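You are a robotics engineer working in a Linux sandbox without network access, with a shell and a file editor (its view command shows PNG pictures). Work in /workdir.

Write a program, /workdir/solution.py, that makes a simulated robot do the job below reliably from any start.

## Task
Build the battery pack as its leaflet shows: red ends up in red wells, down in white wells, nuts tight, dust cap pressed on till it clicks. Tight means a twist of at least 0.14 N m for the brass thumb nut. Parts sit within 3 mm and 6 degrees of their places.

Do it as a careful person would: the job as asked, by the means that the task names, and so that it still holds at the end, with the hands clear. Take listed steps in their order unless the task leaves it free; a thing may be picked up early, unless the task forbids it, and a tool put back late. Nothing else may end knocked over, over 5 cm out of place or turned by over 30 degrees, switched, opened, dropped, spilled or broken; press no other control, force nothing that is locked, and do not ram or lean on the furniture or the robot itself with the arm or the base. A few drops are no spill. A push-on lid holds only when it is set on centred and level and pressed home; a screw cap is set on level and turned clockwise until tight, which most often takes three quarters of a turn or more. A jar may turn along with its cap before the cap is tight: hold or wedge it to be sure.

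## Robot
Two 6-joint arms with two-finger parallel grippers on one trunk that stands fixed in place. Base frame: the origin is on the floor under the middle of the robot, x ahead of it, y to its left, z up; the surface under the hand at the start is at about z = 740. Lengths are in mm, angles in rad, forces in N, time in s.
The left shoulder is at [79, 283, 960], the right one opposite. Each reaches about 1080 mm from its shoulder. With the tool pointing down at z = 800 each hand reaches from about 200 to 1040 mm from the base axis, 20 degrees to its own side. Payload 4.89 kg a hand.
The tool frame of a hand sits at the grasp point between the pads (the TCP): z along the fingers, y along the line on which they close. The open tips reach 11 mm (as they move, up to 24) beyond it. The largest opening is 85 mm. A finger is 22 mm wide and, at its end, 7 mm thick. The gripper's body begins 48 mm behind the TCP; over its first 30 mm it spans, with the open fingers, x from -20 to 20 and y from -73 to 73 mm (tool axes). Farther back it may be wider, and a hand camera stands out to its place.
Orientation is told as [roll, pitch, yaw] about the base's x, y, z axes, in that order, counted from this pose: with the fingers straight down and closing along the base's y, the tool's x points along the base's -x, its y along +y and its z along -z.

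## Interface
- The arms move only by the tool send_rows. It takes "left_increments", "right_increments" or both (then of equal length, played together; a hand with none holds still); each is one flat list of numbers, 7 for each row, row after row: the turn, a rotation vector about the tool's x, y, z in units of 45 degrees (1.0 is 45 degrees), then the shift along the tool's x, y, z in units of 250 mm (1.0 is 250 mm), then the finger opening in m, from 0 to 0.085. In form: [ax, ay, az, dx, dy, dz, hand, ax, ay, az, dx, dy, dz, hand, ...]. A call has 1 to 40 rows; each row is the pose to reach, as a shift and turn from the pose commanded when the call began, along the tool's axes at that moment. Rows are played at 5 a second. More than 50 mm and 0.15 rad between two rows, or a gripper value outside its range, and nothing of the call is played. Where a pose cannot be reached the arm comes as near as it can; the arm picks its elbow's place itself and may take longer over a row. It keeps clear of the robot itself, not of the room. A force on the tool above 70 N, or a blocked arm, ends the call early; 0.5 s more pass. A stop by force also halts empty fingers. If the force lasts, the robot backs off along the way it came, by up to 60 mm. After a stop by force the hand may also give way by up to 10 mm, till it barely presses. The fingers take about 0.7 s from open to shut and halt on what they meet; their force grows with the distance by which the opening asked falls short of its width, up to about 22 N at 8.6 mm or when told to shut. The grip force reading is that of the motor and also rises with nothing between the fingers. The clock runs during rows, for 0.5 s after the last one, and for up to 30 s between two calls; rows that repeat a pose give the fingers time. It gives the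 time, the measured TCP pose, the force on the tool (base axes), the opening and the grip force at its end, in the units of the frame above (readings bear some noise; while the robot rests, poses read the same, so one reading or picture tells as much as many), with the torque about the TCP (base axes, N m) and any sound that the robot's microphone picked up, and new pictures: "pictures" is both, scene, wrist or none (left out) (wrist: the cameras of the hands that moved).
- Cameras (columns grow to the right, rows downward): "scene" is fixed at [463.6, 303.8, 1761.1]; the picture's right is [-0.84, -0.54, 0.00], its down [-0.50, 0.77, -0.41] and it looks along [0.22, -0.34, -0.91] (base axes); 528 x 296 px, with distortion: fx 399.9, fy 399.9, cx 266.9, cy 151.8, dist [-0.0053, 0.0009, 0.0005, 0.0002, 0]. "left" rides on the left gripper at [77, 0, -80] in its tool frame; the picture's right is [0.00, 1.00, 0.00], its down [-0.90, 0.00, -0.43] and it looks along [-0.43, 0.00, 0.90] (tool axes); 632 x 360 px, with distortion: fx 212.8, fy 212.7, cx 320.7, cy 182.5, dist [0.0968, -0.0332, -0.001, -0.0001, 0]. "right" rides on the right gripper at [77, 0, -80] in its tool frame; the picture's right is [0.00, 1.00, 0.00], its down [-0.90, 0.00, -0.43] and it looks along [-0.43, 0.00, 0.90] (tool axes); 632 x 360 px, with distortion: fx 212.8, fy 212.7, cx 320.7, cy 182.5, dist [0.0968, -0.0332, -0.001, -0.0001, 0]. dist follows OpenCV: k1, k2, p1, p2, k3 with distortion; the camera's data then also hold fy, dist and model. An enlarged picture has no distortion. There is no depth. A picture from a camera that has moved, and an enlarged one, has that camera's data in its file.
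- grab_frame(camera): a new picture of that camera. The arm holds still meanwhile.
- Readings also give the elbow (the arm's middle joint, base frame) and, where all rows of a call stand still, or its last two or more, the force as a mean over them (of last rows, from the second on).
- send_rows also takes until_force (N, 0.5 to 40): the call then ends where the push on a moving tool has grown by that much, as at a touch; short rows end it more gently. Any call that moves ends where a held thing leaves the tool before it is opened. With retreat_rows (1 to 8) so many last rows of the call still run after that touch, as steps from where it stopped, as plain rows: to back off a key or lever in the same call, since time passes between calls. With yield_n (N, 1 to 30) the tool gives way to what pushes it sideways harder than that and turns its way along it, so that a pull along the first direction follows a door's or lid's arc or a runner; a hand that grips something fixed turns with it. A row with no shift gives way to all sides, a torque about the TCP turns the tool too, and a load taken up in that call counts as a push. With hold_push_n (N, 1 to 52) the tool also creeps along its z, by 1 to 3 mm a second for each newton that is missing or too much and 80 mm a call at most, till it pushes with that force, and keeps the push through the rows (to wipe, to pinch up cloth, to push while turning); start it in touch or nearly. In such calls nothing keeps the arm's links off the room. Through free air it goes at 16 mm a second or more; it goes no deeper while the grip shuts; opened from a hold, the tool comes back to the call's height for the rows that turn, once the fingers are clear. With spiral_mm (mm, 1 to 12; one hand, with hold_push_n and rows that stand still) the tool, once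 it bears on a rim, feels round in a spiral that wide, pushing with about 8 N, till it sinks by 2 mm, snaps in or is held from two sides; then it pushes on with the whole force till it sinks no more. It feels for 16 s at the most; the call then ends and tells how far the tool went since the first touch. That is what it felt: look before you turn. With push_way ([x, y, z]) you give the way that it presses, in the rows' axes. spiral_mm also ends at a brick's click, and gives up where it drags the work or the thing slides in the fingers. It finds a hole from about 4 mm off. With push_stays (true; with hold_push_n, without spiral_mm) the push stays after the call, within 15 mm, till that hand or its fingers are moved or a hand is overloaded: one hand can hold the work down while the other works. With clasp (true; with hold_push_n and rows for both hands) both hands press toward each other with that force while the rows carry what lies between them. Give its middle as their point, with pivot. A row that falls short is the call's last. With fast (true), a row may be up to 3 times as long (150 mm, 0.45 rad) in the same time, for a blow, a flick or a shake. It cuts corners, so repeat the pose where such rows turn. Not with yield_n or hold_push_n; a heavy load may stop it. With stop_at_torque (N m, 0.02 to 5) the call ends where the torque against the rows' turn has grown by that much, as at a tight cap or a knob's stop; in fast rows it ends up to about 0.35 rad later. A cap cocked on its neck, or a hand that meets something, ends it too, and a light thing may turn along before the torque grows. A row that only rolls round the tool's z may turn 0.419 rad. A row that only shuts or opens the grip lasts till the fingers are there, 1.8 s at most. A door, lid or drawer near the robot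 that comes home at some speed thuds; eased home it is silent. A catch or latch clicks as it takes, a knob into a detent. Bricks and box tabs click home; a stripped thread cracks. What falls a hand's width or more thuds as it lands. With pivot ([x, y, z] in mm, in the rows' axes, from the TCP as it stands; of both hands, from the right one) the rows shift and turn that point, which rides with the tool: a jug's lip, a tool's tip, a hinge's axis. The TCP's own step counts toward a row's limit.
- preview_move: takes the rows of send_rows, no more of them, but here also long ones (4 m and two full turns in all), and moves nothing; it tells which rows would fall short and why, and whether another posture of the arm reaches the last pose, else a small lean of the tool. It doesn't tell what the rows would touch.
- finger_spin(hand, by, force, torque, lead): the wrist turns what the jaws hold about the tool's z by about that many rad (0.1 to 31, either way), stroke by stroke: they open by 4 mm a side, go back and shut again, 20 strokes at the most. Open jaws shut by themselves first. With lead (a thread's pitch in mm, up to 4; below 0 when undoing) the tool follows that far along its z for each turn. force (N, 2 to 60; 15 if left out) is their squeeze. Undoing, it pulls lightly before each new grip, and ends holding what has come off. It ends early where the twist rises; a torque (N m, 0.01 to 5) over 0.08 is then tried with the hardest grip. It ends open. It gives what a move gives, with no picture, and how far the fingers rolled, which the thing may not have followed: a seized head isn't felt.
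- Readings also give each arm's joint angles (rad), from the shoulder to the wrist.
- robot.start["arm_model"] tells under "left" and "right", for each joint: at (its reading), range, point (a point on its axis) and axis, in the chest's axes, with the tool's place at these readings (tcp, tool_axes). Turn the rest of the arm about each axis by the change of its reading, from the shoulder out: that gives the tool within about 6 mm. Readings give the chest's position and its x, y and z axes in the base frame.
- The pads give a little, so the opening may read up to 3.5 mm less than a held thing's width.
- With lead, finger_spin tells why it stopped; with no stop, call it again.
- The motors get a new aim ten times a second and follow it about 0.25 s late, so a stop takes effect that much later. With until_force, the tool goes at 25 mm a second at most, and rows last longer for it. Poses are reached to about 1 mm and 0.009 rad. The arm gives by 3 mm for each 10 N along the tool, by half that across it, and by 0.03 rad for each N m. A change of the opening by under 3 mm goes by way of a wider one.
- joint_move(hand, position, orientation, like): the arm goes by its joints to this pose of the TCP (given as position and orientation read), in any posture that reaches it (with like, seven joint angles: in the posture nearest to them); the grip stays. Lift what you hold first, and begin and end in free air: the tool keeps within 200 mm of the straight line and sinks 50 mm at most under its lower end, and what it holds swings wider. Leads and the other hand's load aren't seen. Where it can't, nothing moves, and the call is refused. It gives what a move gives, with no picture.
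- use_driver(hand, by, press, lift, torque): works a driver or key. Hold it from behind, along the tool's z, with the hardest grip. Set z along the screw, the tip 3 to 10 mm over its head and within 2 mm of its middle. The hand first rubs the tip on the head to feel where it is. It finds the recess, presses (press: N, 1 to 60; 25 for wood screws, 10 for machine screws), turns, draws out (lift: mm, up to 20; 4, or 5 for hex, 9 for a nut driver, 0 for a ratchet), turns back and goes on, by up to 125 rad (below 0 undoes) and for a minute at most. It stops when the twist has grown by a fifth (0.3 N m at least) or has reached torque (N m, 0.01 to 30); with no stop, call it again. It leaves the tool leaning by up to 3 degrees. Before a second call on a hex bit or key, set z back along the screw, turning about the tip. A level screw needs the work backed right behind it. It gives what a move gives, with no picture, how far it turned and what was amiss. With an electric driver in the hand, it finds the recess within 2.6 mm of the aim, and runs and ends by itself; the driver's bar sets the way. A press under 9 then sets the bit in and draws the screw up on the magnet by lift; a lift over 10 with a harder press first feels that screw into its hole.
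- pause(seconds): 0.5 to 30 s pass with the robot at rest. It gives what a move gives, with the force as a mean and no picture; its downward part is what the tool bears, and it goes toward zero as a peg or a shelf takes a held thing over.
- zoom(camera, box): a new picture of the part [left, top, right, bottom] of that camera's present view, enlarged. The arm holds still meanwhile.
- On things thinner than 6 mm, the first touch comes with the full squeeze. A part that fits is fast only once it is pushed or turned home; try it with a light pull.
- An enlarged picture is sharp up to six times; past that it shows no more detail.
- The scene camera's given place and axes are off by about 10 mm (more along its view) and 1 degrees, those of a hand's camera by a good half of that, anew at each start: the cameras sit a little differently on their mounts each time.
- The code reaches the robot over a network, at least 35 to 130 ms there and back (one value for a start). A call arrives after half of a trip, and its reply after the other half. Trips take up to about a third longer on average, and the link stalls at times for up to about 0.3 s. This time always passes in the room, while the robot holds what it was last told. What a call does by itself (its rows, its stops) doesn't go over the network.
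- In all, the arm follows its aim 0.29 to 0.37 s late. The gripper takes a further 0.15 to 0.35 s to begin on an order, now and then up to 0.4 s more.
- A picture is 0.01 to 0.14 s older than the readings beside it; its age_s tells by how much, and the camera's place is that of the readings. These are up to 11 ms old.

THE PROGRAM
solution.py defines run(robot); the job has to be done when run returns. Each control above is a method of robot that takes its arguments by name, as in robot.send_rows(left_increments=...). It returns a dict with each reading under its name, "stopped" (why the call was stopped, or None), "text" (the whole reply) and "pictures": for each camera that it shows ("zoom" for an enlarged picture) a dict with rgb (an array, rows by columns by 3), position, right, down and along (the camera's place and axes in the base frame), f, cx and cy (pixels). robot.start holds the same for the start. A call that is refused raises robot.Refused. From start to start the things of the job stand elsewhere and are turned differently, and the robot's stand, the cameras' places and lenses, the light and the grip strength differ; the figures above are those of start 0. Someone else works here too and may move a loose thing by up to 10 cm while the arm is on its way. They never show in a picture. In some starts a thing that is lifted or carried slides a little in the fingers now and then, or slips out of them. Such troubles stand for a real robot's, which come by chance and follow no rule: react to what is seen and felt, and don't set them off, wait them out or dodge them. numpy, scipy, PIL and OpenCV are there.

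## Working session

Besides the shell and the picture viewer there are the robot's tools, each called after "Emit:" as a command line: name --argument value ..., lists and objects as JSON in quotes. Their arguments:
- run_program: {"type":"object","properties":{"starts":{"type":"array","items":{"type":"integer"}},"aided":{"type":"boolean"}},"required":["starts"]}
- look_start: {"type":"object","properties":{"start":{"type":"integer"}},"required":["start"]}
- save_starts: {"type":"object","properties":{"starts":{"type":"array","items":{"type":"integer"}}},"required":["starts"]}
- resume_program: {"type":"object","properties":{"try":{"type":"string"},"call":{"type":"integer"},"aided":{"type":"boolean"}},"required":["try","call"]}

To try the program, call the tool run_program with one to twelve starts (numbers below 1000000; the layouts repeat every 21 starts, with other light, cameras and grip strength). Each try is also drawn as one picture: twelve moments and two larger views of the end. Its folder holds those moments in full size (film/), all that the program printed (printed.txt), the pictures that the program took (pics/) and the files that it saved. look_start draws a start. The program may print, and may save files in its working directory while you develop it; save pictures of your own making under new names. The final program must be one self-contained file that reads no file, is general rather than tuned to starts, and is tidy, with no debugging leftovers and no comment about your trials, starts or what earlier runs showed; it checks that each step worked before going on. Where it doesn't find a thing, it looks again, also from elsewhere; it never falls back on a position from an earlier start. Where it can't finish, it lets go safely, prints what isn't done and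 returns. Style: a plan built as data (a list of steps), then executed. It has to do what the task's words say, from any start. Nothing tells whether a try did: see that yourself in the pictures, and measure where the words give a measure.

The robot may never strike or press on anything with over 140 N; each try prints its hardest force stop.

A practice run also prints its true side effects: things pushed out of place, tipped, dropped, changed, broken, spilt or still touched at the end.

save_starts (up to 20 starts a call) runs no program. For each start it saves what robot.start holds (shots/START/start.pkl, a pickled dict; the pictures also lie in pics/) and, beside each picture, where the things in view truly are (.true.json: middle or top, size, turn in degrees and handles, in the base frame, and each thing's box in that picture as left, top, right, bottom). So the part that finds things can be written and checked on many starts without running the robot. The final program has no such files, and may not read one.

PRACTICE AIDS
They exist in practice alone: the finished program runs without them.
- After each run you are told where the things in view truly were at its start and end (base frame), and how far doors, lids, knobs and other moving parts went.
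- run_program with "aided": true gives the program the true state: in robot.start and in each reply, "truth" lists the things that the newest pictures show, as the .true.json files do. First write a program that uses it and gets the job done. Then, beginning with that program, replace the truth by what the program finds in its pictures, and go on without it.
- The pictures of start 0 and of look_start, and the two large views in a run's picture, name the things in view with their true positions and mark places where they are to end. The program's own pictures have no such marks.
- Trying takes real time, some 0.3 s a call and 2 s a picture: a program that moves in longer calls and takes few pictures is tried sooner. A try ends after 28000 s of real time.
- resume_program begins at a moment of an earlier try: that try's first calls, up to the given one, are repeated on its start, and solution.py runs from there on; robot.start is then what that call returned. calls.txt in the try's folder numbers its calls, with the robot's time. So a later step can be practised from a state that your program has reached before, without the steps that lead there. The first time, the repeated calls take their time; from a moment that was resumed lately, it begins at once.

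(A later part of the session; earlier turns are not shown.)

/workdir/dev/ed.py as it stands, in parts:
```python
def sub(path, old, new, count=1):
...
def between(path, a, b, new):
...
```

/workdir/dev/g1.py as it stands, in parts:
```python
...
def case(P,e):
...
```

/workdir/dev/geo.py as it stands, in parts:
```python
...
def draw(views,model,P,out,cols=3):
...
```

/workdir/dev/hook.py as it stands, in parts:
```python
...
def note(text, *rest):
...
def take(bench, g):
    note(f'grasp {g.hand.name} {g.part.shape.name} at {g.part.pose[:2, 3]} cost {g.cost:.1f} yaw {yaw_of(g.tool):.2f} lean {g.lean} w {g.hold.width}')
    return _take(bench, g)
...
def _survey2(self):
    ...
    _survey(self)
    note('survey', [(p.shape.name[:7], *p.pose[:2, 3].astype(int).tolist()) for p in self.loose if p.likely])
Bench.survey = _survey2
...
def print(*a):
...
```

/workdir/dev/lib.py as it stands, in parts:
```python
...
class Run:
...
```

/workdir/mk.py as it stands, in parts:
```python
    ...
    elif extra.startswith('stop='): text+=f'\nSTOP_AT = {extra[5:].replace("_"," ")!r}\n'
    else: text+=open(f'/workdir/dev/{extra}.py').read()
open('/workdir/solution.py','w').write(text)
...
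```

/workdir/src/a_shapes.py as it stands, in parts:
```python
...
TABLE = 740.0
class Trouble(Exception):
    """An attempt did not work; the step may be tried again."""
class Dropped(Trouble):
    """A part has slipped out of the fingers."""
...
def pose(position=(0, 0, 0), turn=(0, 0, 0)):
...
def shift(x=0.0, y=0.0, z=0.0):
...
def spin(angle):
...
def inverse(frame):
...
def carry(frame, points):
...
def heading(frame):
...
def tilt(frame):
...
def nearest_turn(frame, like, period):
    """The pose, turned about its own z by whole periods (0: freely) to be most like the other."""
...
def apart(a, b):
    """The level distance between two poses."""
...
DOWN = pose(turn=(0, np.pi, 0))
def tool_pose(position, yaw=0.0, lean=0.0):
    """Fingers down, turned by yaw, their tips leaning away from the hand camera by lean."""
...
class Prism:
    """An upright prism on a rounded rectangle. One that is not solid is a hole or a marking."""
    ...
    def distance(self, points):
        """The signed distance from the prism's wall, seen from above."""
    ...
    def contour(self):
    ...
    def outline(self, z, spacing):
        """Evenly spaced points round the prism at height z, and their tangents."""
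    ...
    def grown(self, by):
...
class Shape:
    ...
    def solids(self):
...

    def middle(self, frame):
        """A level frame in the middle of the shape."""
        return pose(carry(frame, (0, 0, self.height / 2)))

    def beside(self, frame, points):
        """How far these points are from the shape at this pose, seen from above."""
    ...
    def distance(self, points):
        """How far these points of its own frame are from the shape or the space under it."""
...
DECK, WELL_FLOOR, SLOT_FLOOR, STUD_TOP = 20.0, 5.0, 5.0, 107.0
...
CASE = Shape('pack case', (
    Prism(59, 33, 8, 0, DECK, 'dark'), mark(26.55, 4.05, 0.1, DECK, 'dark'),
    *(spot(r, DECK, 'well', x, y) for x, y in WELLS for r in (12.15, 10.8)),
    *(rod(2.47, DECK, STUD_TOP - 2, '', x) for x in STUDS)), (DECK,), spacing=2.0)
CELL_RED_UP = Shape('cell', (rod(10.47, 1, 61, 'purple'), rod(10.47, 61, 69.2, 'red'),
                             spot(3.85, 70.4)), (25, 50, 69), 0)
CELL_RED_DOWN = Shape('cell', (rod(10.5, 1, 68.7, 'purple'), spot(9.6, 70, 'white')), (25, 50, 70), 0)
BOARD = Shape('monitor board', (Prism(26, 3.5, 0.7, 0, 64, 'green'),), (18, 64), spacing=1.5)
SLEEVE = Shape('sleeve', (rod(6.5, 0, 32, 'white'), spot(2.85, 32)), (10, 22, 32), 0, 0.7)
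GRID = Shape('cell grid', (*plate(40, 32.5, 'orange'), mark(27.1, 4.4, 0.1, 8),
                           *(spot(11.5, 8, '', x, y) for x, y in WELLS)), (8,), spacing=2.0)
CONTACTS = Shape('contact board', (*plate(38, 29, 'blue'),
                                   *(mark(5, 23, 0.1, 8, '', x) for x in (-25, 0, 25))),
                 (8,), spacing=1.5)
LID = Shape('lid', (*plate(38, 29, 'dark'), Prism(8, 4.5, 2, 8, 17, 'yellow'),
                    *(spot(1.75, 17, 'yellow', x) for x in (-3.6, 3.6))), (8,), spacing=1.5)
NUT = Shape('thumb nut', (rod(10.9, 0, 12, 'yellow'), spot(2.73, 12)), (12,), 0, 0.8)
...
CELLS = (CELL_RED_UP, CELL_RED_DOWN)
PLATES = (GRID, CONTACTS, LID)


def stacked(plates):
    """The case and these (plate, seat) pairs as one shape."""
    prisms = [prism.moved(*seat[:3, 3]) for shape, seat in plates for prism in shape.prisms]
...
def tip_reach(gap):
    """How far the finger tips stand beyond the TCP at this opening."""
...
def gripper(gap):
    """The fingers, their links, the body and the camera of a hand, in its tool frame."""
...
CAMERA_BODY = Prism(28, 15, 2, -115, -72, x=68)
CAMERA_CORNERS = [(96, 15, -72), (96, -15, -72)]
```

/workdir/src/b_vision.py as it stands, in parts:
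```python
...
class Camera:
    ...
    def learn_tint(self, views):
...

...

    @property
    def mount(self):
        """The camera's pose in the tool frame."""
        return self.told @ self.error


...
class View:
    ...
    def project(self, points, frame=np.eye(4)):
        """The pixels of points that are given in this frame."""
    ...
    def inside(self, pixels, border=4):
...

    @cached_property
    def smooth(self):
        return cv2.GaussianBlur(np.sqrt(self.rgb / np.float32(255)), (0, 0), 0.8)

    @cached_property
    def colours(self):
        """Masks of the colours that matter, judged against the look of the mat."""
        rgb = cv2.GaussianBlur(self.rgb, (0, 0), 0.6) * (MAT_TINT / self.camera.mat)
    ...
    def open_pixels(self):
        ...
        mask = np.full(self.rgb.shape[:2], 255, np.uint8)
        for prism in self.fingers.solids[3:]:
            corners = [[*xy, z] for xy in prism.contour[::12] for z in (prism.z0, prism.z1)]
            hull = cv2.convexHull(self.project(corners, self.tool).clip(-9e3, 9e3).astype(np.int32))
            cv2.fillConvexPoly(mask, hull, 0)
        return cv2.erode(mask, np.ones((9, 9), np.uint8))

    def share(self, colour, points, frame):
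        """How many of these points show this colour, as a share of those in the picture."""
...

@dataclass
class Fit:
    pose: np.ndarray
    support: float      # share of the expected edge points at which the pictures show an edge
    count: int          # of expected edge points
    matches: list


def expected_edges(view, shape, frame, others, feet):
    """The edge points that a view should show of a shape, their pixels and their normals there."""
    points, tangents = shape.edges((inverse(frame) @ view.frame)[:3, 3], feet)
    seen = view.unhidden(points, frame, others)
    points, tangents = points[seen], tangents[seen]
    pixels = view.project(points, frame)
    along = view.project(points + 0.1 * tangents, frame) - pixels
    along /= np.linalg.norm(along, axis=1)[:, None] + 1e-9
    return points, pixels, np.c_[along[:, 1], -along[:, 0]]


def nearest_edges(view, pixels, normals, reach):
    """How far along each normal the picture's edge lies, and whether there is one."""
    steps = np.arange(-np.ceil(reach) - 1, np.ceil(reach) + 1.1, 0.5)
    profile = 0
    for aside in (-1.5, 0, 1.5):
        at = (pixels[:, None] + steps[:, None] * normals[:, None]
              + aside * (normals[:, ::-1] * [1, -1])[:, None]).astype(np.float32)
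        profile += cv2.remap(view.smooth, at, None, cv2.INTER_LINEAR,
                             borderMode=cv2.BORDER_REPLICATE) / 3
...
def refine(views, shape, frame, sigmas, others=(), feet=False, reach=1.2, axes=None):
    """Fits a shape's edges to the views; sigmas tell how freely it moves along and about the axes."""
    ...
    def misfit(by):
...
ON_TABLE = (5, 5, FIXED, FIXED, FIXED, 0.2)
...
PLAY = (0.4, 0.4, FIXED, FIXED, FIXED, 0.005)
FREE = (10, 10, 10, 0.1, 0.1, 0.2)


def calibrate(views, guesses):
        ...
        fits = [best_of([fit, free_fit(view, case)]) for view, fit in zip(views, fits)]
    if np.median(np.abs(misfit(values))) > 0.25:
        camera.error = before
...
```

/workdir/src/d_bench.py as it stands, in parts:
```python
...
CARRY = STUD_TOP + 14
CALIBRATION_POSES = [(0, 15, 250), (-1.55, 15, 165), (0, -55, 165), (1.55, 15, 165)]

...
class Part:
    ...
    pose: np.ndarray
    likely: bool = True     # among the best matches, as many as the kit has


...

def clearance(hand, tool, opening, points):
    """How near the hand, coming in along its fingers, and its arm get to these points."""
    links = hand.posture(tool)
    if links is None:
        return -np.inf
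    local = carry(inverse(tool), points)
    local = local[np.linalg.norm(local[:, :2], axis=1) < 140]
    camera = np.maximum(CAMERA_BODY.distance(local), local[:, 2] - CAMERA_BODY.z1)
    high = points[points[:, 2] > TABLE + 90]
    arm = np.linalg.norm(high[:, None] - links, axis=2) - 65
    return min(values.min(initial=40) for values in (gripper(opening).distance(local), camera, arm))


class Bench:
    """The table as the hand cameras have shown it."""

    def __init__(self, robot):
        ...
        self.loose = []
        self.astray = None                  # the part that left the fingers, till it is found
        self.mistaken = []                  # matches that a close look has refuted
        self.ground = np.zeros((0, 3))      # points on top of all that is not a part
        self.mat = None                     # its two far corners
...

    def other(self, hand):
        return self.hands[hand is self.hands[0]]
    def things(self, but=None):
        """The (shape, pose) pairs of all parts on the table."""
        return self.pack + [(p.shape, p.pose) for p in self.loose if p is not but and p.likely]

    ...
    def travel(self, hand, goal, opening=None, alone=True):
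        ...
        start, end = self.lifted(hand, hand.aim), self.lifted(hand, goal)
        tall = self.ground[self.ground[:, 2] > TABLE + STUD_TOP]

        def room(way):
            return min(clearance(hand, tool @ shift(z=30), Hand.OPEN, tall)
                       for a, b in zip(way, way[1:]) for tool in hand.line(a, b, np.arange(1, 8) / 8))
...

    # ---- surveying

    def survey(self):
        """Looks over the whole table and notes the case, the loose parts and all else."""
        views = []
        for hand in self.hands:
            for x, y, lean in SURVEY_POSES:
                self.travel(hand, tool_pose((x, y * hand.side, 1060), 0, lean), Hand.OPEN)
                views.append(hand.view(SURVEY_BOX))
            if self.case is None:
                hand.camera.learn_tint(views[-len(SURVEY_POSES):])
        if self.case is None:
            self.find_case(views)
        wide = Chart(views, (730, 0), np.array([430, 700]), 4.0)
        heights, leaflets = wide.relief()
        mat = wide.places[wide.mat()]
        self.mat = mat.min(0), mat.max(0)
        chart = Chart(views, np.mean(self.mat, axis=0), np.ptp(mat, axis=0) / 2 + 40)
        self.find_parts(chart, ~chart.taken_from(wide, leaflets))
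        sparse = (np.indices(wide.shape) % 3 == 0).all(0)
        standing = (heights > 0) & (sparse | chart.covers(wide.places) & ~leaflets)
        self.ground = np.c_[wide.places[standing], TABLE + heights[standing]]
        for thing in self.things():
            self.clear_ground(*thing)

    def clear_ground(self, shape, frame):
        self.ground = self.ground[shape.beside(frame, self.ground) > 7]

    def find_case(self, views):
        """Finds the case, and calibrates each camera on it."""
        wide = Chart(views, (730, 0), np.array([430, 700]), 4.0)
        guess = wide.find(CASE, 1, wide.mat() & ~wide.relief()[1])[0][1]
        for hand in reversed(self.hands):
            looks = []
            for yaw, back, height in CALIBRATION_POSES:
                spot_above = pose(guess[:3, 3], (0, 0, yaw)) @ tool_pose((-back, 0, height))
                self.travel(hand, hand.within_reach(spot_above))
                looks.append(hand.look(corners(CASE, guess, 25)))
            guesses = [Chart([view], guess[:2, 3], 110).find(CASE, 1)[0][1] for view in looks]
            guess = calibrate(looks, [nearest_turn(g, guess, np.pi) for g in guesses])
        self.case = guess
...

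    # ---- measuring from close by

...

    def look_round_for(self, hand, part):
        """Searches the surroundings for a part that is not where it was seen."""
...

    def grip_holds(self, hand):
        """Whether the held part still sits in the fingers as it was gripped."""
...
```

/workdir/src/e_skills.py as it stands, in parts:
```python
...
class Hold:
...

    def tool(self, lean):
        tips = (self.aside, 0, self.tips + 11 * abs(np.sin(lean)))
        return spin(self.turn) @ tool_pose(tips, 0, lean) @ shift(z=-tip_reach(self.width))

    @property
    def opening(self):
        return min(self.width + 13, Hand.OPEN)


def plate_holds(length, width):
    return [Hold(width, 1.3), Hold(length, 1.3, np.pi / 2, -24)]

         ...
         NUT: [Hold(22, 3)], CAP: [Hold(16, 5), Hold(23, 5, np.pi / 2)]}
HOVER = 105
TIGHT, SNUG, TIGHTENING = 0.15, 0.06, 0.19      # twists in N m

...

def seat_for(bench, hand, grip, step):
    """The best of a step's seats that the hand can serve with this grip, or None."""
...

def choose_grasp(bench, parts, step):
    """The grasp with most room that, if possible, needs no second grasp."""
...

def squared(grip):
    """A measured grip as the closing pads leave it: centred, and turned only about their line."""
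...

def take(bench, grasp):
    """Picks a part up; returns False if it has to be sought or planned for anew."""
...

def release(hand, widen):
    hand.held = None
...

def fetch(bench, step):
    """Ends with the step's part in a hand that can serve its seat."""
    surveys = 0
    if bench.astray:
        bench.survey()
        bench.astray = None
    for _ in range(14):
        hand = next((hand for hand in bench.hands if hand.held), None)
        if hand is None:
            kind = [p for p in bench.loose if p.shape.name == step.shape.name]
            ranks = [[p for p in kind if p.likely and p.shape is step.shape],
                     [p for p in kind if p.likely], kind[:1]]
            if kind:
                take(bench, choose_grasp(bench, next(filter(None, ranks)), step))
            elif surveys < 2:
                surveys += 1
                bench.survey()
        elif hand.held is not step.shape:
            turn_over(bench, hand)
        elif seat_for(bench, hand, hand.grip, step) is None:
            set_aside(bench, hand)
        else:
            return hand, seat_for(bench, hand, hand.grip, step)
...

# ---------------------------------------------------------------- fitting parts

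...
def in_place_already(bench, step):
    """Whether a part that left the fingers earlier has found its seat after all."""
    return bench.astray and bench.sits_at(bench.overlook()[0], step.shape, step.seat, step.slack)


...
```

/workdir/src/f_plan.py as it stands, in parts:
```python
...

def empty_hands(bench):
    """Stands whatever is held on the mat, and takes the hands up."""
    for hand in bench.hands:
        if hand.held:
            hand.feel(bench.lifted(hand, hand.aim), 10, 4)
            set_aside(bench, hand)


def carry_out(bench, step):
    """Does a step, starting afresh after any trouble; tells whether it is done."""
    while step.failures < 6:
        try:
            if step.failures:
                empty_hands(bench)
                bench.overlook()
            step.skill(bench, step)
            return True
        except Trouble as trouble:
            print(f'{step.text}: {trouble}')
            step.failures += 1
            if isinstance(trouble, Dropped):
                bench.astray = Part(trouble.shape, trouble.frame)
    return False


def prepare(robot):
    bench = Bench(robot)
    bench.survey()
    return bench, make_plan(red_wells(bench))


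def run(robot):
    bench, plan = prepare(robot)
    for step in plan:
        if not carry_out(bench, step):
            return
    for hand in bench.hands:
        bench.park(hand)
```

View /workdir/v/a.png

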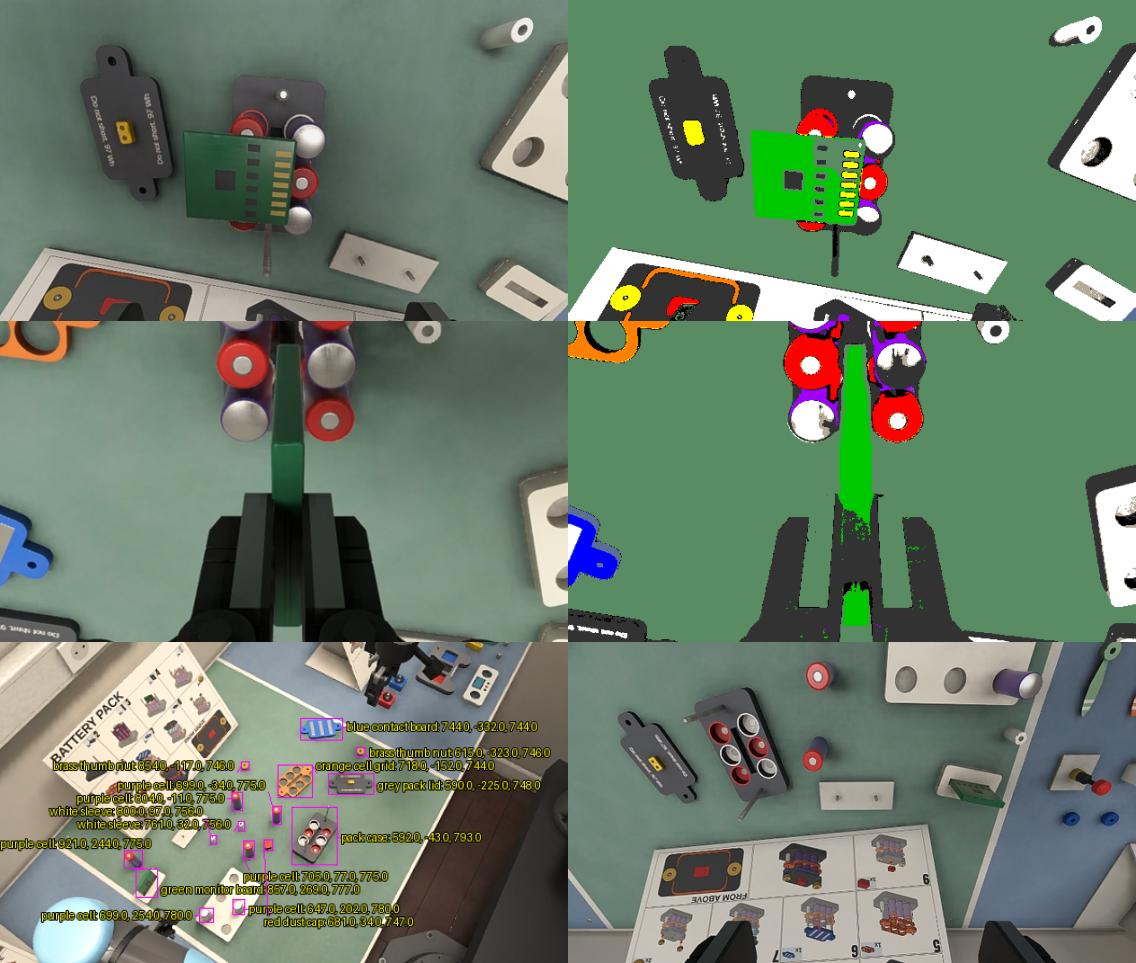

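```bash
cd /workdir && cp -r src src_013 && cat > /tmp/e1.py <<'EOF'
import sys; sys.path.insert(0,'/workdir/dev')
from ed import *
A,B,C,D,E,F=['src/'+n for n in('a_shapes.py','b_vision.py','c_hands.py','d_bench.py','e_skills.py','f_plan.py')]
sub(A,'''    def middle(self, frame):
''','''    @cached_property
    def flip(self):
        """The half turn that stands its main body on its head."""
        return shift(z=self.solids[0].z0 + self.solids[0].z1) @ pose(turn=(np.pi, 0, 0))

    def middle(self, frame):
''')
sub(A,'''PLATES = (GRID, CONTACTS, LID)
''','''PLATES = (GRID, CONTACTS, LID)
UPSIDE_DOWN = {CELL_RED_UP: CELL_RED_DOWN, CELL_RED_DOWN: CELL_RED_UP, SLEEVE: SLEEVE, GRID: GRID, NUT: NUT}
BADGES = {CELL_RED_UP: CELL_RED_UP.solids[1], LID: LID.solids[2],       # they tell which end is which
          BOARD: Prism(20, 3.5, 0.1, 3, 11, 'yellow')}
''')
sub(B,'''        for prism in self.fingers.solids[3:]:
            corners = [[*xy, z] for xy in prism.contour[::12] for z in (prism.z0, prism.z1)]
            hull = cv2.convexHull(self.project(corners, self.tool).clip(-9e3, 9e3).astype(np.int32))
            cv2.fillConvexPoly(mask, hull, 0)
''','''        for prism in self.fingers.solids[3:]:
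            self.draw(mask, prism, self.tool, 0)
''')
sub(B,'''    @cached_property
    def open_pixels(self):
''','''    def draw(self, mask, prism, frame, value):
        corners = [[*xy, z] for xy in prism.contour[::6] for z in (prism.z0, prism.z1)]
        hull = cv2.convexHull(self.project(corners, frame).clip(-9e3, 9e3).astype(np.int32))
        cv2.fillConvexPoly(mask, hull, value)

    @cached_property
    def open_pixels(self):
''')
sub(B,"np.median(np.abs(misfit(values))) > 0.25","np.median(np.abs(misfit(values))) > 0.5")
open('/workdir/'+B,'a').write('''

# ---------------------------------------------------------------- parts that lie anyhow

class Evidence:
    """What some views tell of a part that is none of the known (shape, pose) pairs."""

    # Rows: the part's colour is not seen, or is. Columns: nothing is known to stand there,
    # something is that may hide the part, or something that may have the same colour.
    WEIGHTS = np.float32([[-1, -0.3, -0.3], [1, 1, 0]])

    def __init__(self, views, shape, known):
        self.views, self.shape, self.known = views, shape, known
        self.body = shape.solids[0]
        self.weights = [self.weigh(view) for view in views]
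        self.centre = np.array([0, 0, (self.body.z0 + self.body.z1) / 2])
        levels = np.linspace(self.body.z0 + 0.7, self.body.z1 - 0.7, 2 + int(shape.height / 15))
        skin = np.vstack([prism.grown(-0.6).outline(z, 3)[0] for z in levels
                          for prism in shape.solids if prism.colour == self.body.colour])
        self.skin = np.random.default_rng(0).permutation(skin)[:120] - self.centre

    def weigh(self, view):
        kinds = np.zeros(view.rgb.shape[:2], np.uint8)
        prisms = [(prism, frame) for shape, frame in self.known for prism in shape.prisms]
        for prism, frame in sorted(prisms, key=lambda pair: pair[0].z1 + pair[1][2, 3]):
            alike = prism.colour in (self.body.colour, 'well', '')
            view.draw(kinds, prism.grown(2.5 * alike), frame, 1 + alike)
        weights = self.WEIGHTS[view.colours[self.body.colour] // 255, kinds]
        return cv2.GaussianBlur(weights * (view.open_pixels > 0), (0, 0), 1.0)

    def at(self, points):
        """The mean verdict of the views on rows of points: up to 1 if the part is there."""
        total, count = 0, 0
        for view, weights in zip(self.views, self.weights):
            pixels = view.project(points).astype(np.float32)
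            total += cv2.remap(weights, pixels, None, cv2.INTER_LINEAR)
            count += view.inside(pixels)
        return total / np.maximum(count, 2)

    def leads(self, middle, half, most):
        """The points over a piece of the table that look most like the part's middle."""
        chart = Chart(self.views, middle, half, 3.0)
        size = 1 + self.shape.radius / 3 / chart.step
        points = np.array([np.dstack([chart.places, np.full(chart.shape, TABLE + z)])
                           for z in range(5, 125, 8)])
        agreed = [np.float32(self.at(level).clip(0) ** 2) for level in points]
        scores = np.array([cv2.GaussianBlur(level, (0, 0), size) - cv2.GaussianBlur(level, (0, 0), 3 * size)
                           for level in agreed])
        found = []
        while len(found) < most and scores.max() > 0.02:
            found.append(points[np.unravel_index(scores.argmax(), scores.shape)])
            scores[:, np.linalg.norm(chart.places - found[-1][:2], axis=2) < self.shape.radius + 30] = 0
        return found

    def settle(self, lead, turn, count=1200):
        """The pose, tipped about like turn, in which the shape best fills its colour in the views."""
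        noise = np.random.default_rng(0).normal
        turns = Rotation.from_rotvec(noise(0, (0.3, 0.3, 0), (count, 3))) * Rotation.from_rotvec(turn)
        turns = Rotation.from_rotvec(np.outer(np.linspace(0, 2 * np.pi, count), (0, 0, 1))) * turns
        places = noise(lead, 12, (count, 3))
        for scale in np.geomspace(1, 0.06, 14):
            clouds = self.skin @ turns.as_matrix().transpose(0, 2, 1)
            places[:, 2] = np.maximum(places[:, 2], TABLE - clouds[..., 2].min(1))
            best = np.argsort(-self.at(clouds + places[:, None]).mean(1))[:count // 15]
            frame = pose(places[best[0]], turns[best[0]].as_rotvec()) @ pose(-self.centre)
            parents = np.resize(best, count)
            places = noise(places[parents], 5 * scale)
            turns = Rotation.from_rotvec(noise(0, 0.2 * scale, (count, 3))) * turns[parents]
        return frame

    def filling(self, frame):
        return self.at(carry(frame, self.skin + self.centre)[None]).mean()

    def merit(self, fit):
        badge, shown = BADGES.get(self.shape), 0
        if badge:
            ring = badge.outline((badge.z0 + badge.z1) / 2, 2)[0]
            shown = np.mean([view.share(badge.colour, ring, fit.pose) for view in self.views])
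        return self.filling(fit.pose) + fit.support + 0.5 * shown + 0.1 * fit.pose[2, 2]

    def fit(self, lead):
        """The best fit of the part near this point, on whichever side it lies."""
        fits = []
        for turn in [(0, 0, 0), (np.pi / 2, 0, 0), (0, np.pi / 2, 0)][:3 if self.shape.period else 2]:
            frame = self.settle(lead, turn)
            for guess in (frame, frame @ self.shape.flip):
                for reach in (2.5, 1.2):
                    fit = refine(self.views, self.shape, guess, TUMBLED, self.known, True, reach)
                    guess = fit.pose
                fits.append(fit)
        return max(fits, key=self.merit)
''')
sub(B,"FREE = (10, 10, 10, 0.1, 0.1, 0.2)\n","FREE = (10, 10, 10, 0.1, 0.1, 0.2)\nTUMBLED = (3, 3, 3, 0.1, 0.1, 0.1)\n")
EOF
python3 /tmp/e1.py; cat dev/ed.py
```

```text
def sub(path, old, new, count=1):
    path='/workdir/'+path
    s=open(path).read()
    assert old in s, (path, old[:60])
    open(path,'w').write(s.replace(old,new,count))
def between(path, a, b, new):
    path='/workdir/'+path
    s=open(path).read()
    i=s.index(a); j=s.index(b,i) if b else len(s)
    open(path,'w').write(s[:i]+new+s[j:])
```

```bash
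cd /workdir && cat > /tmp/e2.py <<'EOF'
import sys; sys.path.insert(0,'/workdir/dev')
from ed import *
A,B,C,D,E,F=['src/'+n for n in('a_shapes.py','b_vision.py','c_hands.py','d_bench.py','e_skills.py','f_plan.py')]
between(B,'    def leads(self, middle','    def settle(','''    def blobs(self, levels, step):
        """For these level grids of points, how much each looks like the part's middle."""
        size = 1 + self.shape.radius / 3 / step
        agreed = [np.float32(self.at(level).clip(0) ** 2) for level in levels]
        return np.array([cv2.GaussianBlur(level, (0, 0), size) - cv2.GaussianBlur(level, (0, 0), 3 * size)
                         for level in agreed]).clip(0)

    def leads(self, middle, half, most, earlier):
        """The likeliest points over a piece of the table; what earlier views showed counts less."""
        chart = Chart(self.views, middle, half, 3.0)
        levels = np.array([np.dstack([chart.places, np.full(chart.shape, TABLE + z)])
                           for z in range(5, 125, 8)])
        scores = self.blobs(levels, chart.step)
        scores /= 1 + 6 * Evidence(earlier, self.shape, []).blobs(levels, chart.step)
        found = []
        while len(found) < most and scores.max() > 0.015:
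            found.append(levels[np.unravel_index(scores.argmax(), scores.shape)])
            scores[:, np.linalg.norm(chart.places - found[-1][:2], axis=2) < self.shape.radius + 30] = 0
        return found

''')
sub(D,'CALIBRATION_POSES = [(0, 15, 250), (-1.55, 15, 165), (0, -55, 165), (1.55, 15, 165)]',
 'VIEWPOINTS = [(0, 15, 250), (-1.55, 15, 165), (0, -55, 165), (1.55, 15, 165)]    # yaw, back, height')
sub(D,"    likely: bool = True     # among the best matches, as many as the kit has\n","    awry: bool = False      # it does not stand upright on the table\n")
between(D,'def clearance(','class Bench','''def clearance(hand, tool, opening, points):
    """How near the hand, coming in along its fingers, and its arm get to these points."""
    links = hand.posture(tool)
    if links is None:
        return -np.inf
    local = carry(inverse(tool), points)
    local = local[np.linalg.norm(local[:, :2], axis=1) < 140]
    camera = np.maximum(CAMERA_BODY.distance(local), local[:, 2] - CAMERA_BODY.z1)
    high = points[points[:, 2] > links[:, 2].min() - 105]
    arm = np.linalg.norm(high[:, None] - links, axis=2) - 65
    over_table = np.r_[links[:, 2] - 65, carry(tool, CAMERA_CORNERS)[:, 2]] - TABLE
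    return min(values.min(initial=40)
               for values in (gripper(opening).distance(local), camera, arm, over_table))


''')
sub(D,"        self.mistaken = []                  # matches that a close look has refuted\n","        self.first_views = []\n")
sub(D,"# the part that left the fingers, till it is found","# a part that left the fingers or its place, till it is found")
sub(D,"for p in self.loose if p is not but and p.likely]","for p in self.loose if p is not but]")
sub(D,'''    def other(self, hand):''','''    @property
    def tall(self):
        return self.ground[self.ground[:, 2] > TABLE + STUD_TOP]

    def other(self, hand):''')
sub(D,"        tall = self.ground[self.ground[:, 2] > TABLE + STUD_TOP]\n","")
sub(D,"Hand.OPEN, tall)","Hand.OPEN, self.tall)")
between(D,'    # ---- surveying','    # ---- measuring from close by','''    # ---- surveying

    def views_of_table(self):
        views = []
        for hand, (x, y, lean) in itertools.product(self.hands, SURVEY_POSES):
            self.travel(hand, tool_pose((x, y * hand.side, 1060), 0, lean), Hand.OPEN)
            views.append(hand.view(SURVEY_BOX))
        return views

    def views_round(self, hand, middle, points):
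        """Pictures of these points from four sides."""
        views = []
        for yaw, back, height in VIEWPOINTS:
            tool = hand.within_reach(pose(middle, (0, 0, yaw)) @ tool_pose((-back, 0, height)))
            while clearance(hand, tool, Hand.OPEN, self.tall) < 20 and tool[2, 3] < TABLE + 380:
                tool = hand.within_reach(shift(-15, 0, 8) @ tool)
            self.travel(hand, tool, Hand.OPEN)
            views.append(hand.look(points))
        return views

    def survey(self):
        """Looks over the whole table and notes the case, the loose parts and all else."""
        views = self.first_views = self.views_of_table()
        for hand in self.hands:
            hand.camera.learn_tint([view for view in views if view.camera is hand.camera])
        self.find_case(*self.map_ground(views))
        self.find_parts(*self.map_ground(views))
        for thing in self.things():
            self.clear_ground(*thing)

    def map_ground(self, views):
        """Notes the mat and what stands about; returns a chart of the mat, and where parts can be."""
        wide = Chart(views, (730, 0), np.array([430, 700]), 4.0)
        heights, leaflets = wide.relief()
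        mat = wide.places[wide.mat()]
        self.mat = mat.min(0), mat.max(0)
        chart = Chart(views, np.mean(self.mat, axis=0), np.ptp(mat, axis=0) / 2 + 40)
        sparse = (np.indices(wide.shape) % 3 == 0).all(0)
        standing = (heights > 0) & (sparse | chart.covers(wide.places) & ~leaflets)
        self.ground = np.c_[wide.places[standing], TABLE + heights[standing]]
        return chart, ~chart.taken_from(wide, leaflets)

    def clear_ground(self, shape, frame):
        self.ground = self.ground[shape.beside(frame, self.ground) > 7]

    def find_case(self, chart, allowed):
        """Finds the case, and calibrates each camera on it."""
        guess = chart.find(CASE, 1, allowed)[0][1]
        for hand in reversed(self.hands):
            views = self.views_round(hand, guess[:3, 3], corners(CASE, guess, 25))
            guesses = [Chart([view], guess[:2, 3], 110).find(CASE, 1)[0][1] for view in views]
            guess = calibrate(views, [nearest_turn(g, guess, np.pi) for g in guesses])
        self.case = guess

    def find_parts(self, chart, allowed):
        """Notes the best matches for the parts of the kit as the loose parts."""
        self.loose = []
        allowed = allowed & (CASE.beside(self.case, chart.places) > 6)
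        for shapes, count in KIT:
            matches = [(score, Part(shape, frame))
                       for shape in shapes for score, frame in chart.find(shape, 8, allowed)]
            found = []
            for score, part in sorted(matches, key=lambda match: -match[0]):
                if len(found) < count and score > 0.1 and all(apart(part.pose, p.pose) > 15 for p in found):
                    found.append(part)
                    allowed = allowed & (part.shape.beside(part.pose, chart.places) > 6)
            self.loose += found

    # ---- seeking what has gone astray

    def evidence_round(self, shape, middle, half):
        box = middle + np.array(list(itertools.product((half, -half), (half, -half), (30, -30))))
        views = self.views_round(self.nearest_hand(pose(middle)), middle, box)
        return Evidence(views, shape, self.things())

    def leads(self, shape, place):
        """Points at which a part may be: first round this place, then all over the table."""
        near = self.evidence_round(shape, np.r_[place, TABLE + 30], 130)
        yield from near.leads(place, 150, 2, self.first_views)
        far = Evidence(self.views_of_table(), shape, self.things())
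        yield from far.leads(np.mean(self.mat, 0), np.ptp(self.mat, 0) / 2 + 150, 5, self.first_views)

    def seek(self):
        """Finds the part that is astray, however it lies, and notes it as loose."""
        shape = CELL_RED_UP if self.astray.shape in CELLS else self.astray.shape
        for lead in self.leads(shape, self.astray.pose[:2, 3]):
            evidence = self.evidence_round(shape, lead, shape.radius + 30)
            fit = evidence.fit(lead)
            note(f'seek {lead} fill {evidence.filling(fit.pose):.2f} tilt {tilt(fit.pose):.2f}', fit, pose(lead), shape, evidence.views[-1])
            if fit.support > 0.45 and evidence.filling(fit.pose) > 0.25:
                awry = tilt(fit.pose) > 0.06 or fit.pose[2, 3] > TABLE + 2.5
                upright = pose((*fit.pose[:2, 3], TABLE), (0, 0, heading(fit.pose)))
                self.loose.insert(0, Part(shape, fit.pose if awry else upright, awry))
                self.astray = None
                return
        raise Trouble(f'the {shape.name} is nowhere to be seen')

    def miss(self, part):
        """Notes that a part is not where it was seen."""
        self.loose.remove(part)
        self.astray = part

''')
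between(D,'    def look_round_for(','    def grip_holds','')

between(E,'''    def tool(self, lean):
        tips''','''    @property
    def opening''','''    def tool(self, lean):
        tips = (np.copysign(self.aside, lean), 0, self.tips * np.cos(lean) + 11 * abs(np.sin(lean)))
        return spin(self.turn) @ tool_pose(tips, 0, lean) @ shift(z=-tip_reach(self.width))

    @property
    def finger_ends(self):
        """The corners of the finger tips, open and closed, in the tool frame."""
        return [(x, y * (gap / 2 + 7), tip_reach(gap))
                for gap in (self.width, self.opening) for x in (11, -11) for y in (1, -1)]

''')
sub(E,"np.pi / 2, -24)]","np.pi / 2, 27)]")
sub(E,"HOVER = 105\n","LEANS = (0, 0.15, -0.15, 0.3, -0.3, 0.45, -0.45, 0.6, -0.6, 0.8, -0.8, 1.0, -1.0)\nHOVER = 105\n")
between(E,'@dataclass\nclass Grasp','def seat_for','''@dataclass
class Grasp:
    hand: Hand
    part: Part
    hold: Hold
    lean: float
    shape: Shape            # what the part is in the hand, which may take it upside down
    turn: np.ndarray        # from the part's frame to that shape's
    rise: float = 0.0       # to keep the finger tips off what the part lies on
    cost: float = 0.0

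    @property
    def tool(self):
        return shift(z=self.rise) @ self.part.pose @ self.turn @ self.hold.tool(self.lean)

    @property
    def bite(self):
        """How far the part stands behind the finger tips."""
        local = carry(inverse(self.tool) @ self.part.pose, self.part.shape.skin)
        return tip_reach(self.hold.width) - local[np.abs(local[:, 0]) < 25, 2].min()

    @property
    def style(self):
        return self.shape, self.hold, self.lean


''')
between(E,'def choose_grasp','def squared','''def grasps_on(hand, part, lean):
    """All grasps with this lean that the hand can reach."""
    ways = [(part.shape, np.eye(4))]
    if part.awry and part.shape in UPSIDE_DOWN:
        ways.append((UPSIDE_DOWN[part.shape], shift(z=part.shape.height) @ pose(turn=(np.pi, 0, 0))))
    floor = max(TABLE, carry(part.pose, part.shape.skin)[:, 2].min()) + 1
    turns = np.arange(0, 2 * np.pi, part.shape.period or np.pi / 12)
    for (shape, flip), hold, turn in itertools.product(ways, HOLDS[part.shape], turns):
        grasp = Grasp(hand, part, hold, lean, shape, flip @ spin(turn))
        if part.awry:
            grasp.rise = max(0, floor - carry(grasp.tool, hold.finger_ends)[:, 2].min())
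        tool = grasp.tool
        if (tilt(tool @ DOWN) < 1.1 and grasp.rise < 6 and hand.reaches(tool, shift(z=20) @ tool)
                and carry(hold.tool(lean), CAMERA_CORNERS)[:, 2].min() > 15):
            yield grasp


def choose_grasp(bench, parts, step):
    """The grasp with most room that, if possible, needs no second grasp."""
    grasps = []
    for part in parts:
        points = bench.obstacles(but=part)
        for lean, hand in itertools.product(LEANS, bench.hands):
            if lean and min((grasp.cost for grasp in grasps), default=np.inf) < 20 + 20 * abs(lean):
                break
            for grasp in grasps_on(hand, part, lean):
                tool, hold, suits = grasp.tool, grasp.hold, grasp.shape is step.shape
                room = clearance(hand, tool, hold.opening, points)
                direct = not (lean or hold.aside or part.awry) and (
                    not suits or seat_for(bench, hand, inverse(hold.tool(0)), step) is not None)
                grasp.cost = (8 * max(0, 5 - room) + 0.3 * max(0, 20 - room) + 20 * (not direct)
                              + 20 * max(abs(lean), tilt(tool @ DOWN)) + 4 * grasp.rise
                              + hand.awkwardness(tool) + 3 * (hand.side * tool[1, 3] < -50)
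                              + 2 * HOLDS[part.shape].index(hold) + 8 * (not suits)
                              + 15 * bench.failed_grasps.count(grasp.style))
                grasps.append(grasp)
    if not grasps:
        raise Trouble(f'no hand reaches the {step.shape.name}')
    return min(grasps, key=lambda grasp: grasp.cost)


''')
between(E,'def take(','def release','''def line_up(bench, grasp):
    """Brings the open fingers just before a part and measures it; tells whether the grasp stands."""
    hand, part = grasp.hand, grasp.part
    shape, planned = part.shape, part.pose
    bench.travel(hand, hand.within_reach(grasp.tool @ shift(z=-HOVER)), Hand.OPEN)
    first = hand.look(corners(shape, planned, 8)) if part.awry else bench.measure_part(hand, part)
    if not first:
        return bench.miss(part)
    if part.shape is not shape or apart(planned, part.pose) > 8 or not hand.reaches(grasp.tool):
        return False
    hand.move(hand.within_reach(grasp.tool @ shift(z=-grasp.bite - 45)), opening=grasp.hold.opening)
    hand.move(grasp.tool @ shift(z=-grasp.bite - 12))
    second, others = hand.look(corners(shape, part.pose, 8)), bench.things(but=part)
    fit = refine([first, second], shape, part.pose, ON_TABLE, others, part.awry, 2.0)
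    near = refine([second], shape, fit.pose, ON_TABLE, others, part.awry)
    note(f'near {fit.support:.2f} {(near.pose - fit.pose)[:2, 3]}', near, part.pose, shape, second)
    if near.support < (0.3 if part.awry else 0.45):
        return bench.miss(part)
    part.pose = nearest_turn(fit.pose, part.pose, shape.period)
    return True


def take(bench, grasp):
    """Picks a part up, unless it has to be sought or planned for anew."""
    def give_up(why):
        bench.failed_grasps.append(grasp.style)
        hand.set_fingers(hold.opening)
        hand.move(hand.aim @ shift(z=-grasp.bite - 10), pace=0.5)
        raise Trouble(f'the fingers {why} the {part.shape.name}')

    hand, part, hold = grasp.hand, grasp.part, grasp.hold
    if not line_up(bench, grasp):
        return
    hand.move(grasp.tool @ shift(z=-grasp.bite - 5))
    if hand.feel(grasp.tool, 4, 3):
        if (inverse(hand.aim) @ grasp.tool)[2, 3] > 3:
            give_up('met something beside')
        hand.move(hand.aim @ shift(z=-0.5))
    grip = squared(inverse(hand.tool) @ part.pose @ grasp.turn)
    hand.set_fingers(0)
    note(f'gap {hand.gap:.1f}', grip[:3, 3], (inverse(hand.tool) @ part.pose)[:3, 3])
    if not hold.width - 4.5 < hand.gap < hold.width + 2:
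        give_up('did not close on')
    hand.held, hand.grip = grasp.shape, grip
    bench.loose.remove(part)
    bench.clear_ground(part.shape, part.pose)
    hand.move(shift(z=20) @ hand.aim, pace=0.3)
    if part.awry:
        set_aside(bench, hand)


''')
between(E,'def fetch(','# ---------------------------------------------------------------- fitting parts','''def fetch(bench, step):
    """Ends with the step's part in a hand that can serve its seat."""
    for _ in range(16):
        hand = next((hand for hand in bench.hands if hand.held), None)
        kind = [part for part in bench.loose if part.shape.name == step.shape.name]
        if bench.astray:
            bench.seek()
        elif hand is None and not kind:
            bench.astray = Part(step.shape, bench.case)
        elif hand is None:
            ranks = [[p for p in kind if p.awry], [p for p in kind if p.shape is step.shape], kind]
            take(bench, choose_grasp(bench, next(filter(None, ranks)), step))
        elif hand.held is not step.shape:
            turn_over(bench, hand)
        elif seat_for(bench, hand, hand.grip, step) is None:
            set_aside(bench, hand)
        else:
            return hand, seat_for(bench, hand, hand.grip, step)
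    raise Trouble(f'no {step.shape.name} could be taken up')


''')
sub(D,"        self.first_views = []\n","        self.first_views = []\n        self.failed_grasps = []\n")
sub(E,'''    return bench.astray and bench.sits_at(bench.overlook()[0], step.shape, step.seat, step.slack)
''','''    if not bench.astray or apart(bench.astray.pose, bench.case @ step.seat) > 25:
        return False
    try:
        return bench.sits_at(bench.overlook()[0], step.shape, step.seat, step.slack)
    except Trouble:
        return False
''')
between(F,'def empty_hands','','''def empty_hands(bench):
    """Stands whatever is held on the mat."""
    for hand in bench.hands:
        if tilt(hand.aim @ DOWN) > 1.3:
            hand.move(hand.aim @ shift(z=-50))
    for hand in bench.hands:
        if hand.held:
            hand.feel(bench.lifted(hand, hand.aim), 10, 4)
            set_aside(bench, hand)


def carry_out(bench, step):
    """Does a step, starting afresh after any trouble; tells whether it is done."""
    while step.failures < ATTEMPTS:
        try:
            if step.failures:
                empty_hands(bench)
                if not bench.astray and not any(part.awry for part in bench.loose):
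                    bench.overlook()
            step.skill(bench, step)
            return True
        except Trouble as trouble:
            print(f'{step.text}: {trouble}')
            step.failures += 1
            if isinstance(trouble, Dropped):
                bench.astray = Part(trouble.shape, trouble.frame)
    return False


def prepare(bench):
    """Surveys the table and makes the plan; it is empty if the case is not found."""
    for _ in range(3):
        try:
            bench.survey()
            return make_plan(red_wells(bench))
        except Trouble as trouble:
            print(f'survey: {trouble}')
    return []


def stand_clear(bench):
    """Leaves nothing in the fingers and takes the hands away."""
    for hand in bench.hands * 2:
        try:
            empty_hands(bench)
            bench.park(hand)
        except Trouble as trouble:
            print(f'standing clear: {trouble}')


def run(robot):
    bench = Bench(robot)
    plan = prepare(bench)
    undone = list(itertools.dropwhile(lambda step: carry_out(bench, step), plan))
    stand_clear(bench)
    if plan and not undone:
        print('The battery pack is built.')
    else:
        print('Not done:', ', '.join(step.text for step in undone) or 'all steps')
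''')
sub(F,'''@dataclass
class Step:''','''ATTEMPTS = 7


@dataclass
class Step:''')
sub('dev/hook.py',"for p in self.loose if p.likely])","for p in self.loose])")
sub('dev/hook.py',"lean {g.lean} w {g.hold.width}')","lean {g.lean} w {g.hold.width} tilt {tilt(g.tool @ DOWN):.2f} rise {g.rise:.1f}')")
EOF
python3 /tmp/e2.py && python3 mk.py hook && grep -n "likely\|mistaken\|CALIBRATION" src/*.py
```

```text
1969 lines
```

```bash
cd /workdir && cat > dev/drop.py <<'EOF'


# ---- development: let parts fall on purpose
_lower_in = lower_in
_rng = None
def lower_in(bench, hand, step, seat):
    global _rng
    if _rng is None:
        _rng = np.random.default_rng(int(bench.case[0, 3] * 7 + globals().get('SEED', 0)))
    chance = 0.45 if step.shape in CELLS else 0.95
    if not getattr(step, 'dropped', 0) and _rng.random() < chance:
        step.dropped = 1
        here = hand.tool @ hand.grip
        target = bench.case @ seat
        if _rng.random() < 0.5:
            place = target[:2, 3] + _rng.normal(0, 18, 2)
        else:
            place = here[:2, 3] + _rng.uniform(0.1, 0.9) * (target - here)[:2, 3]
        way = (target - here)[:2, 3]; way /= np.linalg.norm(way)
        speed = _rng.uniform(2, 25)
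        start = target.copy(); start[:3, 3] = (*(place - way * speed * 1.5), TABLE + CARRY)
        tool = hand.within_reach(start @ inverse(hand.grip))
        bench.travel(hand, tool)
        shape, hand.held = hand.held, None
        hand.opening = min(hand.gap + 12, 85)
        hand.play([shift(*(way * speed * k), 0) @ tool for k in (1, 2, 3, 4)])
        note('INJECT', shape.name, place, speed)
        raise Dropped(shape, shift(*(way * speed * 1.5), 0) @ tool @ hand.grip)
    return _lower_in(bench, hand, step, seat)
_seek = Bench.seek
def _seek2(self):
    name = self.astray.shape.name
    def tell():
        T = self.hands[0].link.reading.get('truth') or []
        key = {'cell': 'purple', 'cell grid': 'grid'}.get(name, name)
        note('  truth', [(*map(int, t['centre']), int(t['yaw']), t['tilt']) for t in T if key in t['name']])
    try:
        _seek(self)
    finally:
        tell()
    p = self.loose[0]
    note('  found', p.shape.middle(p.pose)[:3, 3], np.degrees(tilt(p.pose)).round(), p.awry)
Bench.seek = _seek2
EOF
cat > dev/k1.py <<'EOF'
from lib import *
np.set_printoptions(precision=1,suppress=True,linewidth=200)
class H: pass
for run in sys.argv[1:]:
    R=Run(run)
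    V=[R[i] for i in range(10)]
    b=Bench.__new__(Bench); b.fitted=[]; b.loose=[]
    T={}
    for e in R.L[:10]:
        for t in e['truth']: T[t['name'],tuple(t['centre'])]=t
    T=list(T.values())
    t=[t for t in T if 'case' in t['name']][0]
    errs={n:c.error for n,c in R.cams.items()}
    for c in R.cams.values(): c.error=np.eye(4)
    chart,allowed=b.map_ground(V)
    g=chart.find(CASE,2,allowed)
    print(run,'case',[(round(s,2),(f[:2,3]-t['centre'][:2])) for s,f in g])
    for n,c in R.cams.items(): c.error=errs[n]
    b.case=pose((*t['centre'][:2],740),(0,0,np.radians(t['yaw'])))
    b.find_parts(*b.map_ground(V))
    out=[]
    seen=set()
    for p in b.loose:
        key={'cell':'purple','cell grid':'grid'}.get(p.shape.name,p.shape.name)
        d=min(np.linalg.norm(p.pose[:2,3]-t['centre'][:2]) for t in T if key in t['name'])
        if d>8: print('  wrong',p.shape.name,d)
        if p.shape.name in seen and p.shape in CELLS: continue
        seen.add(p.shape.name)
        t0=time.time()
        L=Evidence(V,CELL_RED_UP if p.shape in CELLS else p.shape,b.things(but=p)).leads(np.mean(b.mat,0),np.ptp(b.mat,axis=0)/2+150,5,V)
        r=[i for i,l in enumerate(L) if np.linalg.norm(l[:2]-p.pose[:2,3])<25]
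        out.append(f'{p.shape.name[:7]}:{r[0] if r else None}/{len(L)}')
    print('  ',len(b.loose),*out,round(time.time()-t0,1))
EOF
sed -i 's/np.ptp(self.mat, 0)/np.ptp(self.mat, axis=0)/' src/d_bench.py; cd dev; (python3 k1.py 011_start0 011_start1 011_start2 011_start3 011_start4 > /tmp/k1a & python3 k1.py 011_start5 011_start6 011_start7 011_start8 013_start9 > /tmp/k1b; wait); cat /tmp/k1a /tmp/k1b
```

```text
011_start0 case [(np.float64(0.48), array([2., 3.])), (np.float64(0.26), array([ 72., 199.]))]
   15 cell gr:None/5 contact:0/2 lid:3/5 monitor:0/1 cell:0/2 dust ca:2/5 thumb n:0/5 thumb n:0/5 sleeve:None/5 sleeve:None/5 2.3
011_start1 case [(np.float64(0.42), array([-11.,   4.])), (np.float64(0.26), array([-115.,  202.]))]
   15 cell gr:None/5 contact:0/3 lid:None/5 monitor:0/1 cell:1/3 dust ca:3/5 thumb n:0/5 thumb n:0/5 sleeve:None/5 sleeve:None/5 2.2
011_start2 case [(np.float64(0.51), array([-1.,  0.])), (np.float64(0.27), array([ 55., 274.]))]
   15 cell gr:None/5 contact:0/2 lid:3/5 monitor:0/1 cell:0/3 dust ca:1/5 thumb n:0/5 thumb n:3/5 sleeve:None/5 sleeve:None/5 2.3
011_start3 case [(np.float64(0.38), array([-1., -2.])), (np.float64(0.25), array([-45., 240.]))]
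   15 cell gr:None/5 contact:0/2 lid:1/5 monitor:0/1 cell:0/4 dust ca:1/5 thumb n:2/5 thumb n:2/5 sleeve:None/5 sleeve:None/5 1.9
011_start4 case [(np.float64(0.47), array([-6., -3.])), (np.float64(0.25), array([-170.,  221.]))]
   15 cell gr:None/5 contact:0/2 lid:0/5 monitor:0/1 cell:1/4 dust ca:1/5 thumb n:4/5 thumb n:None/5 sleeve:None/5 sleeve:None/5 2.2
011_start5 case [(np.float64(0.43), array([-6., -3.])), (np.float64(0.25), array([-160.,  149.]))]
   15 cell gr:0/5 contact:0/3 lid:4/5 monitor:0/1 cell:0/2 dust ca:1/5 thumb n:0/5 thumb n:2/5 sleeve:None/5 sleeve:None/5 2.2
011_start6 case [(np.float64(0.41), array([-5.,  5.])), (np.float64(0.26), array([-13., 129.]))]
   15 cell gr:0/5 contact:0/3 lid:None/5 monitor:0/1 cell:0/3 dust ca:2/5 thumb n:2/5 thumb n:2/5 sleeve:None/5 sleeve:None/5 2.3
011_start7 case [(np.float64(0.44), array([-9.,  6.])), (np.float64(0.24), array([173.,  96.]))]
   15 cell gr:0/5 contact:0/3 lid:1/5 monitor:0/1 cell:0/2 dust ca:0/5 thumb n:0/5 thumb n:0/5 sleeve:None/5 sleeve:None/5 2.2
011_start8 case [(np.float64(0.32), array([-4.,  7.])), (np.float64(0.24), array([ 60., 171.]))]
  wrong sleeve 226.00884938426637
   15 cell gr:None/5 contact:None/3 lid:0/5 monitor:0/2 cell:0/5 dust ca:1/5 thumb n:2/5 thumb n:0/5 sleeve:None/5 sleeve:None/5 2.1
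013_start9 case [(np.float64(0.54), array([-1.,  3.])), (np.float64(0.25), array([ 47., 241.]))]
   15 cell gr:0/5 contact:0/3 lid:0/5 monitor:0/1 cell:1/3 dust ca:0/5 thumb n:0/5 thumb n:0/5 sleeve:None/5 sleeve:2/5 2.0
```

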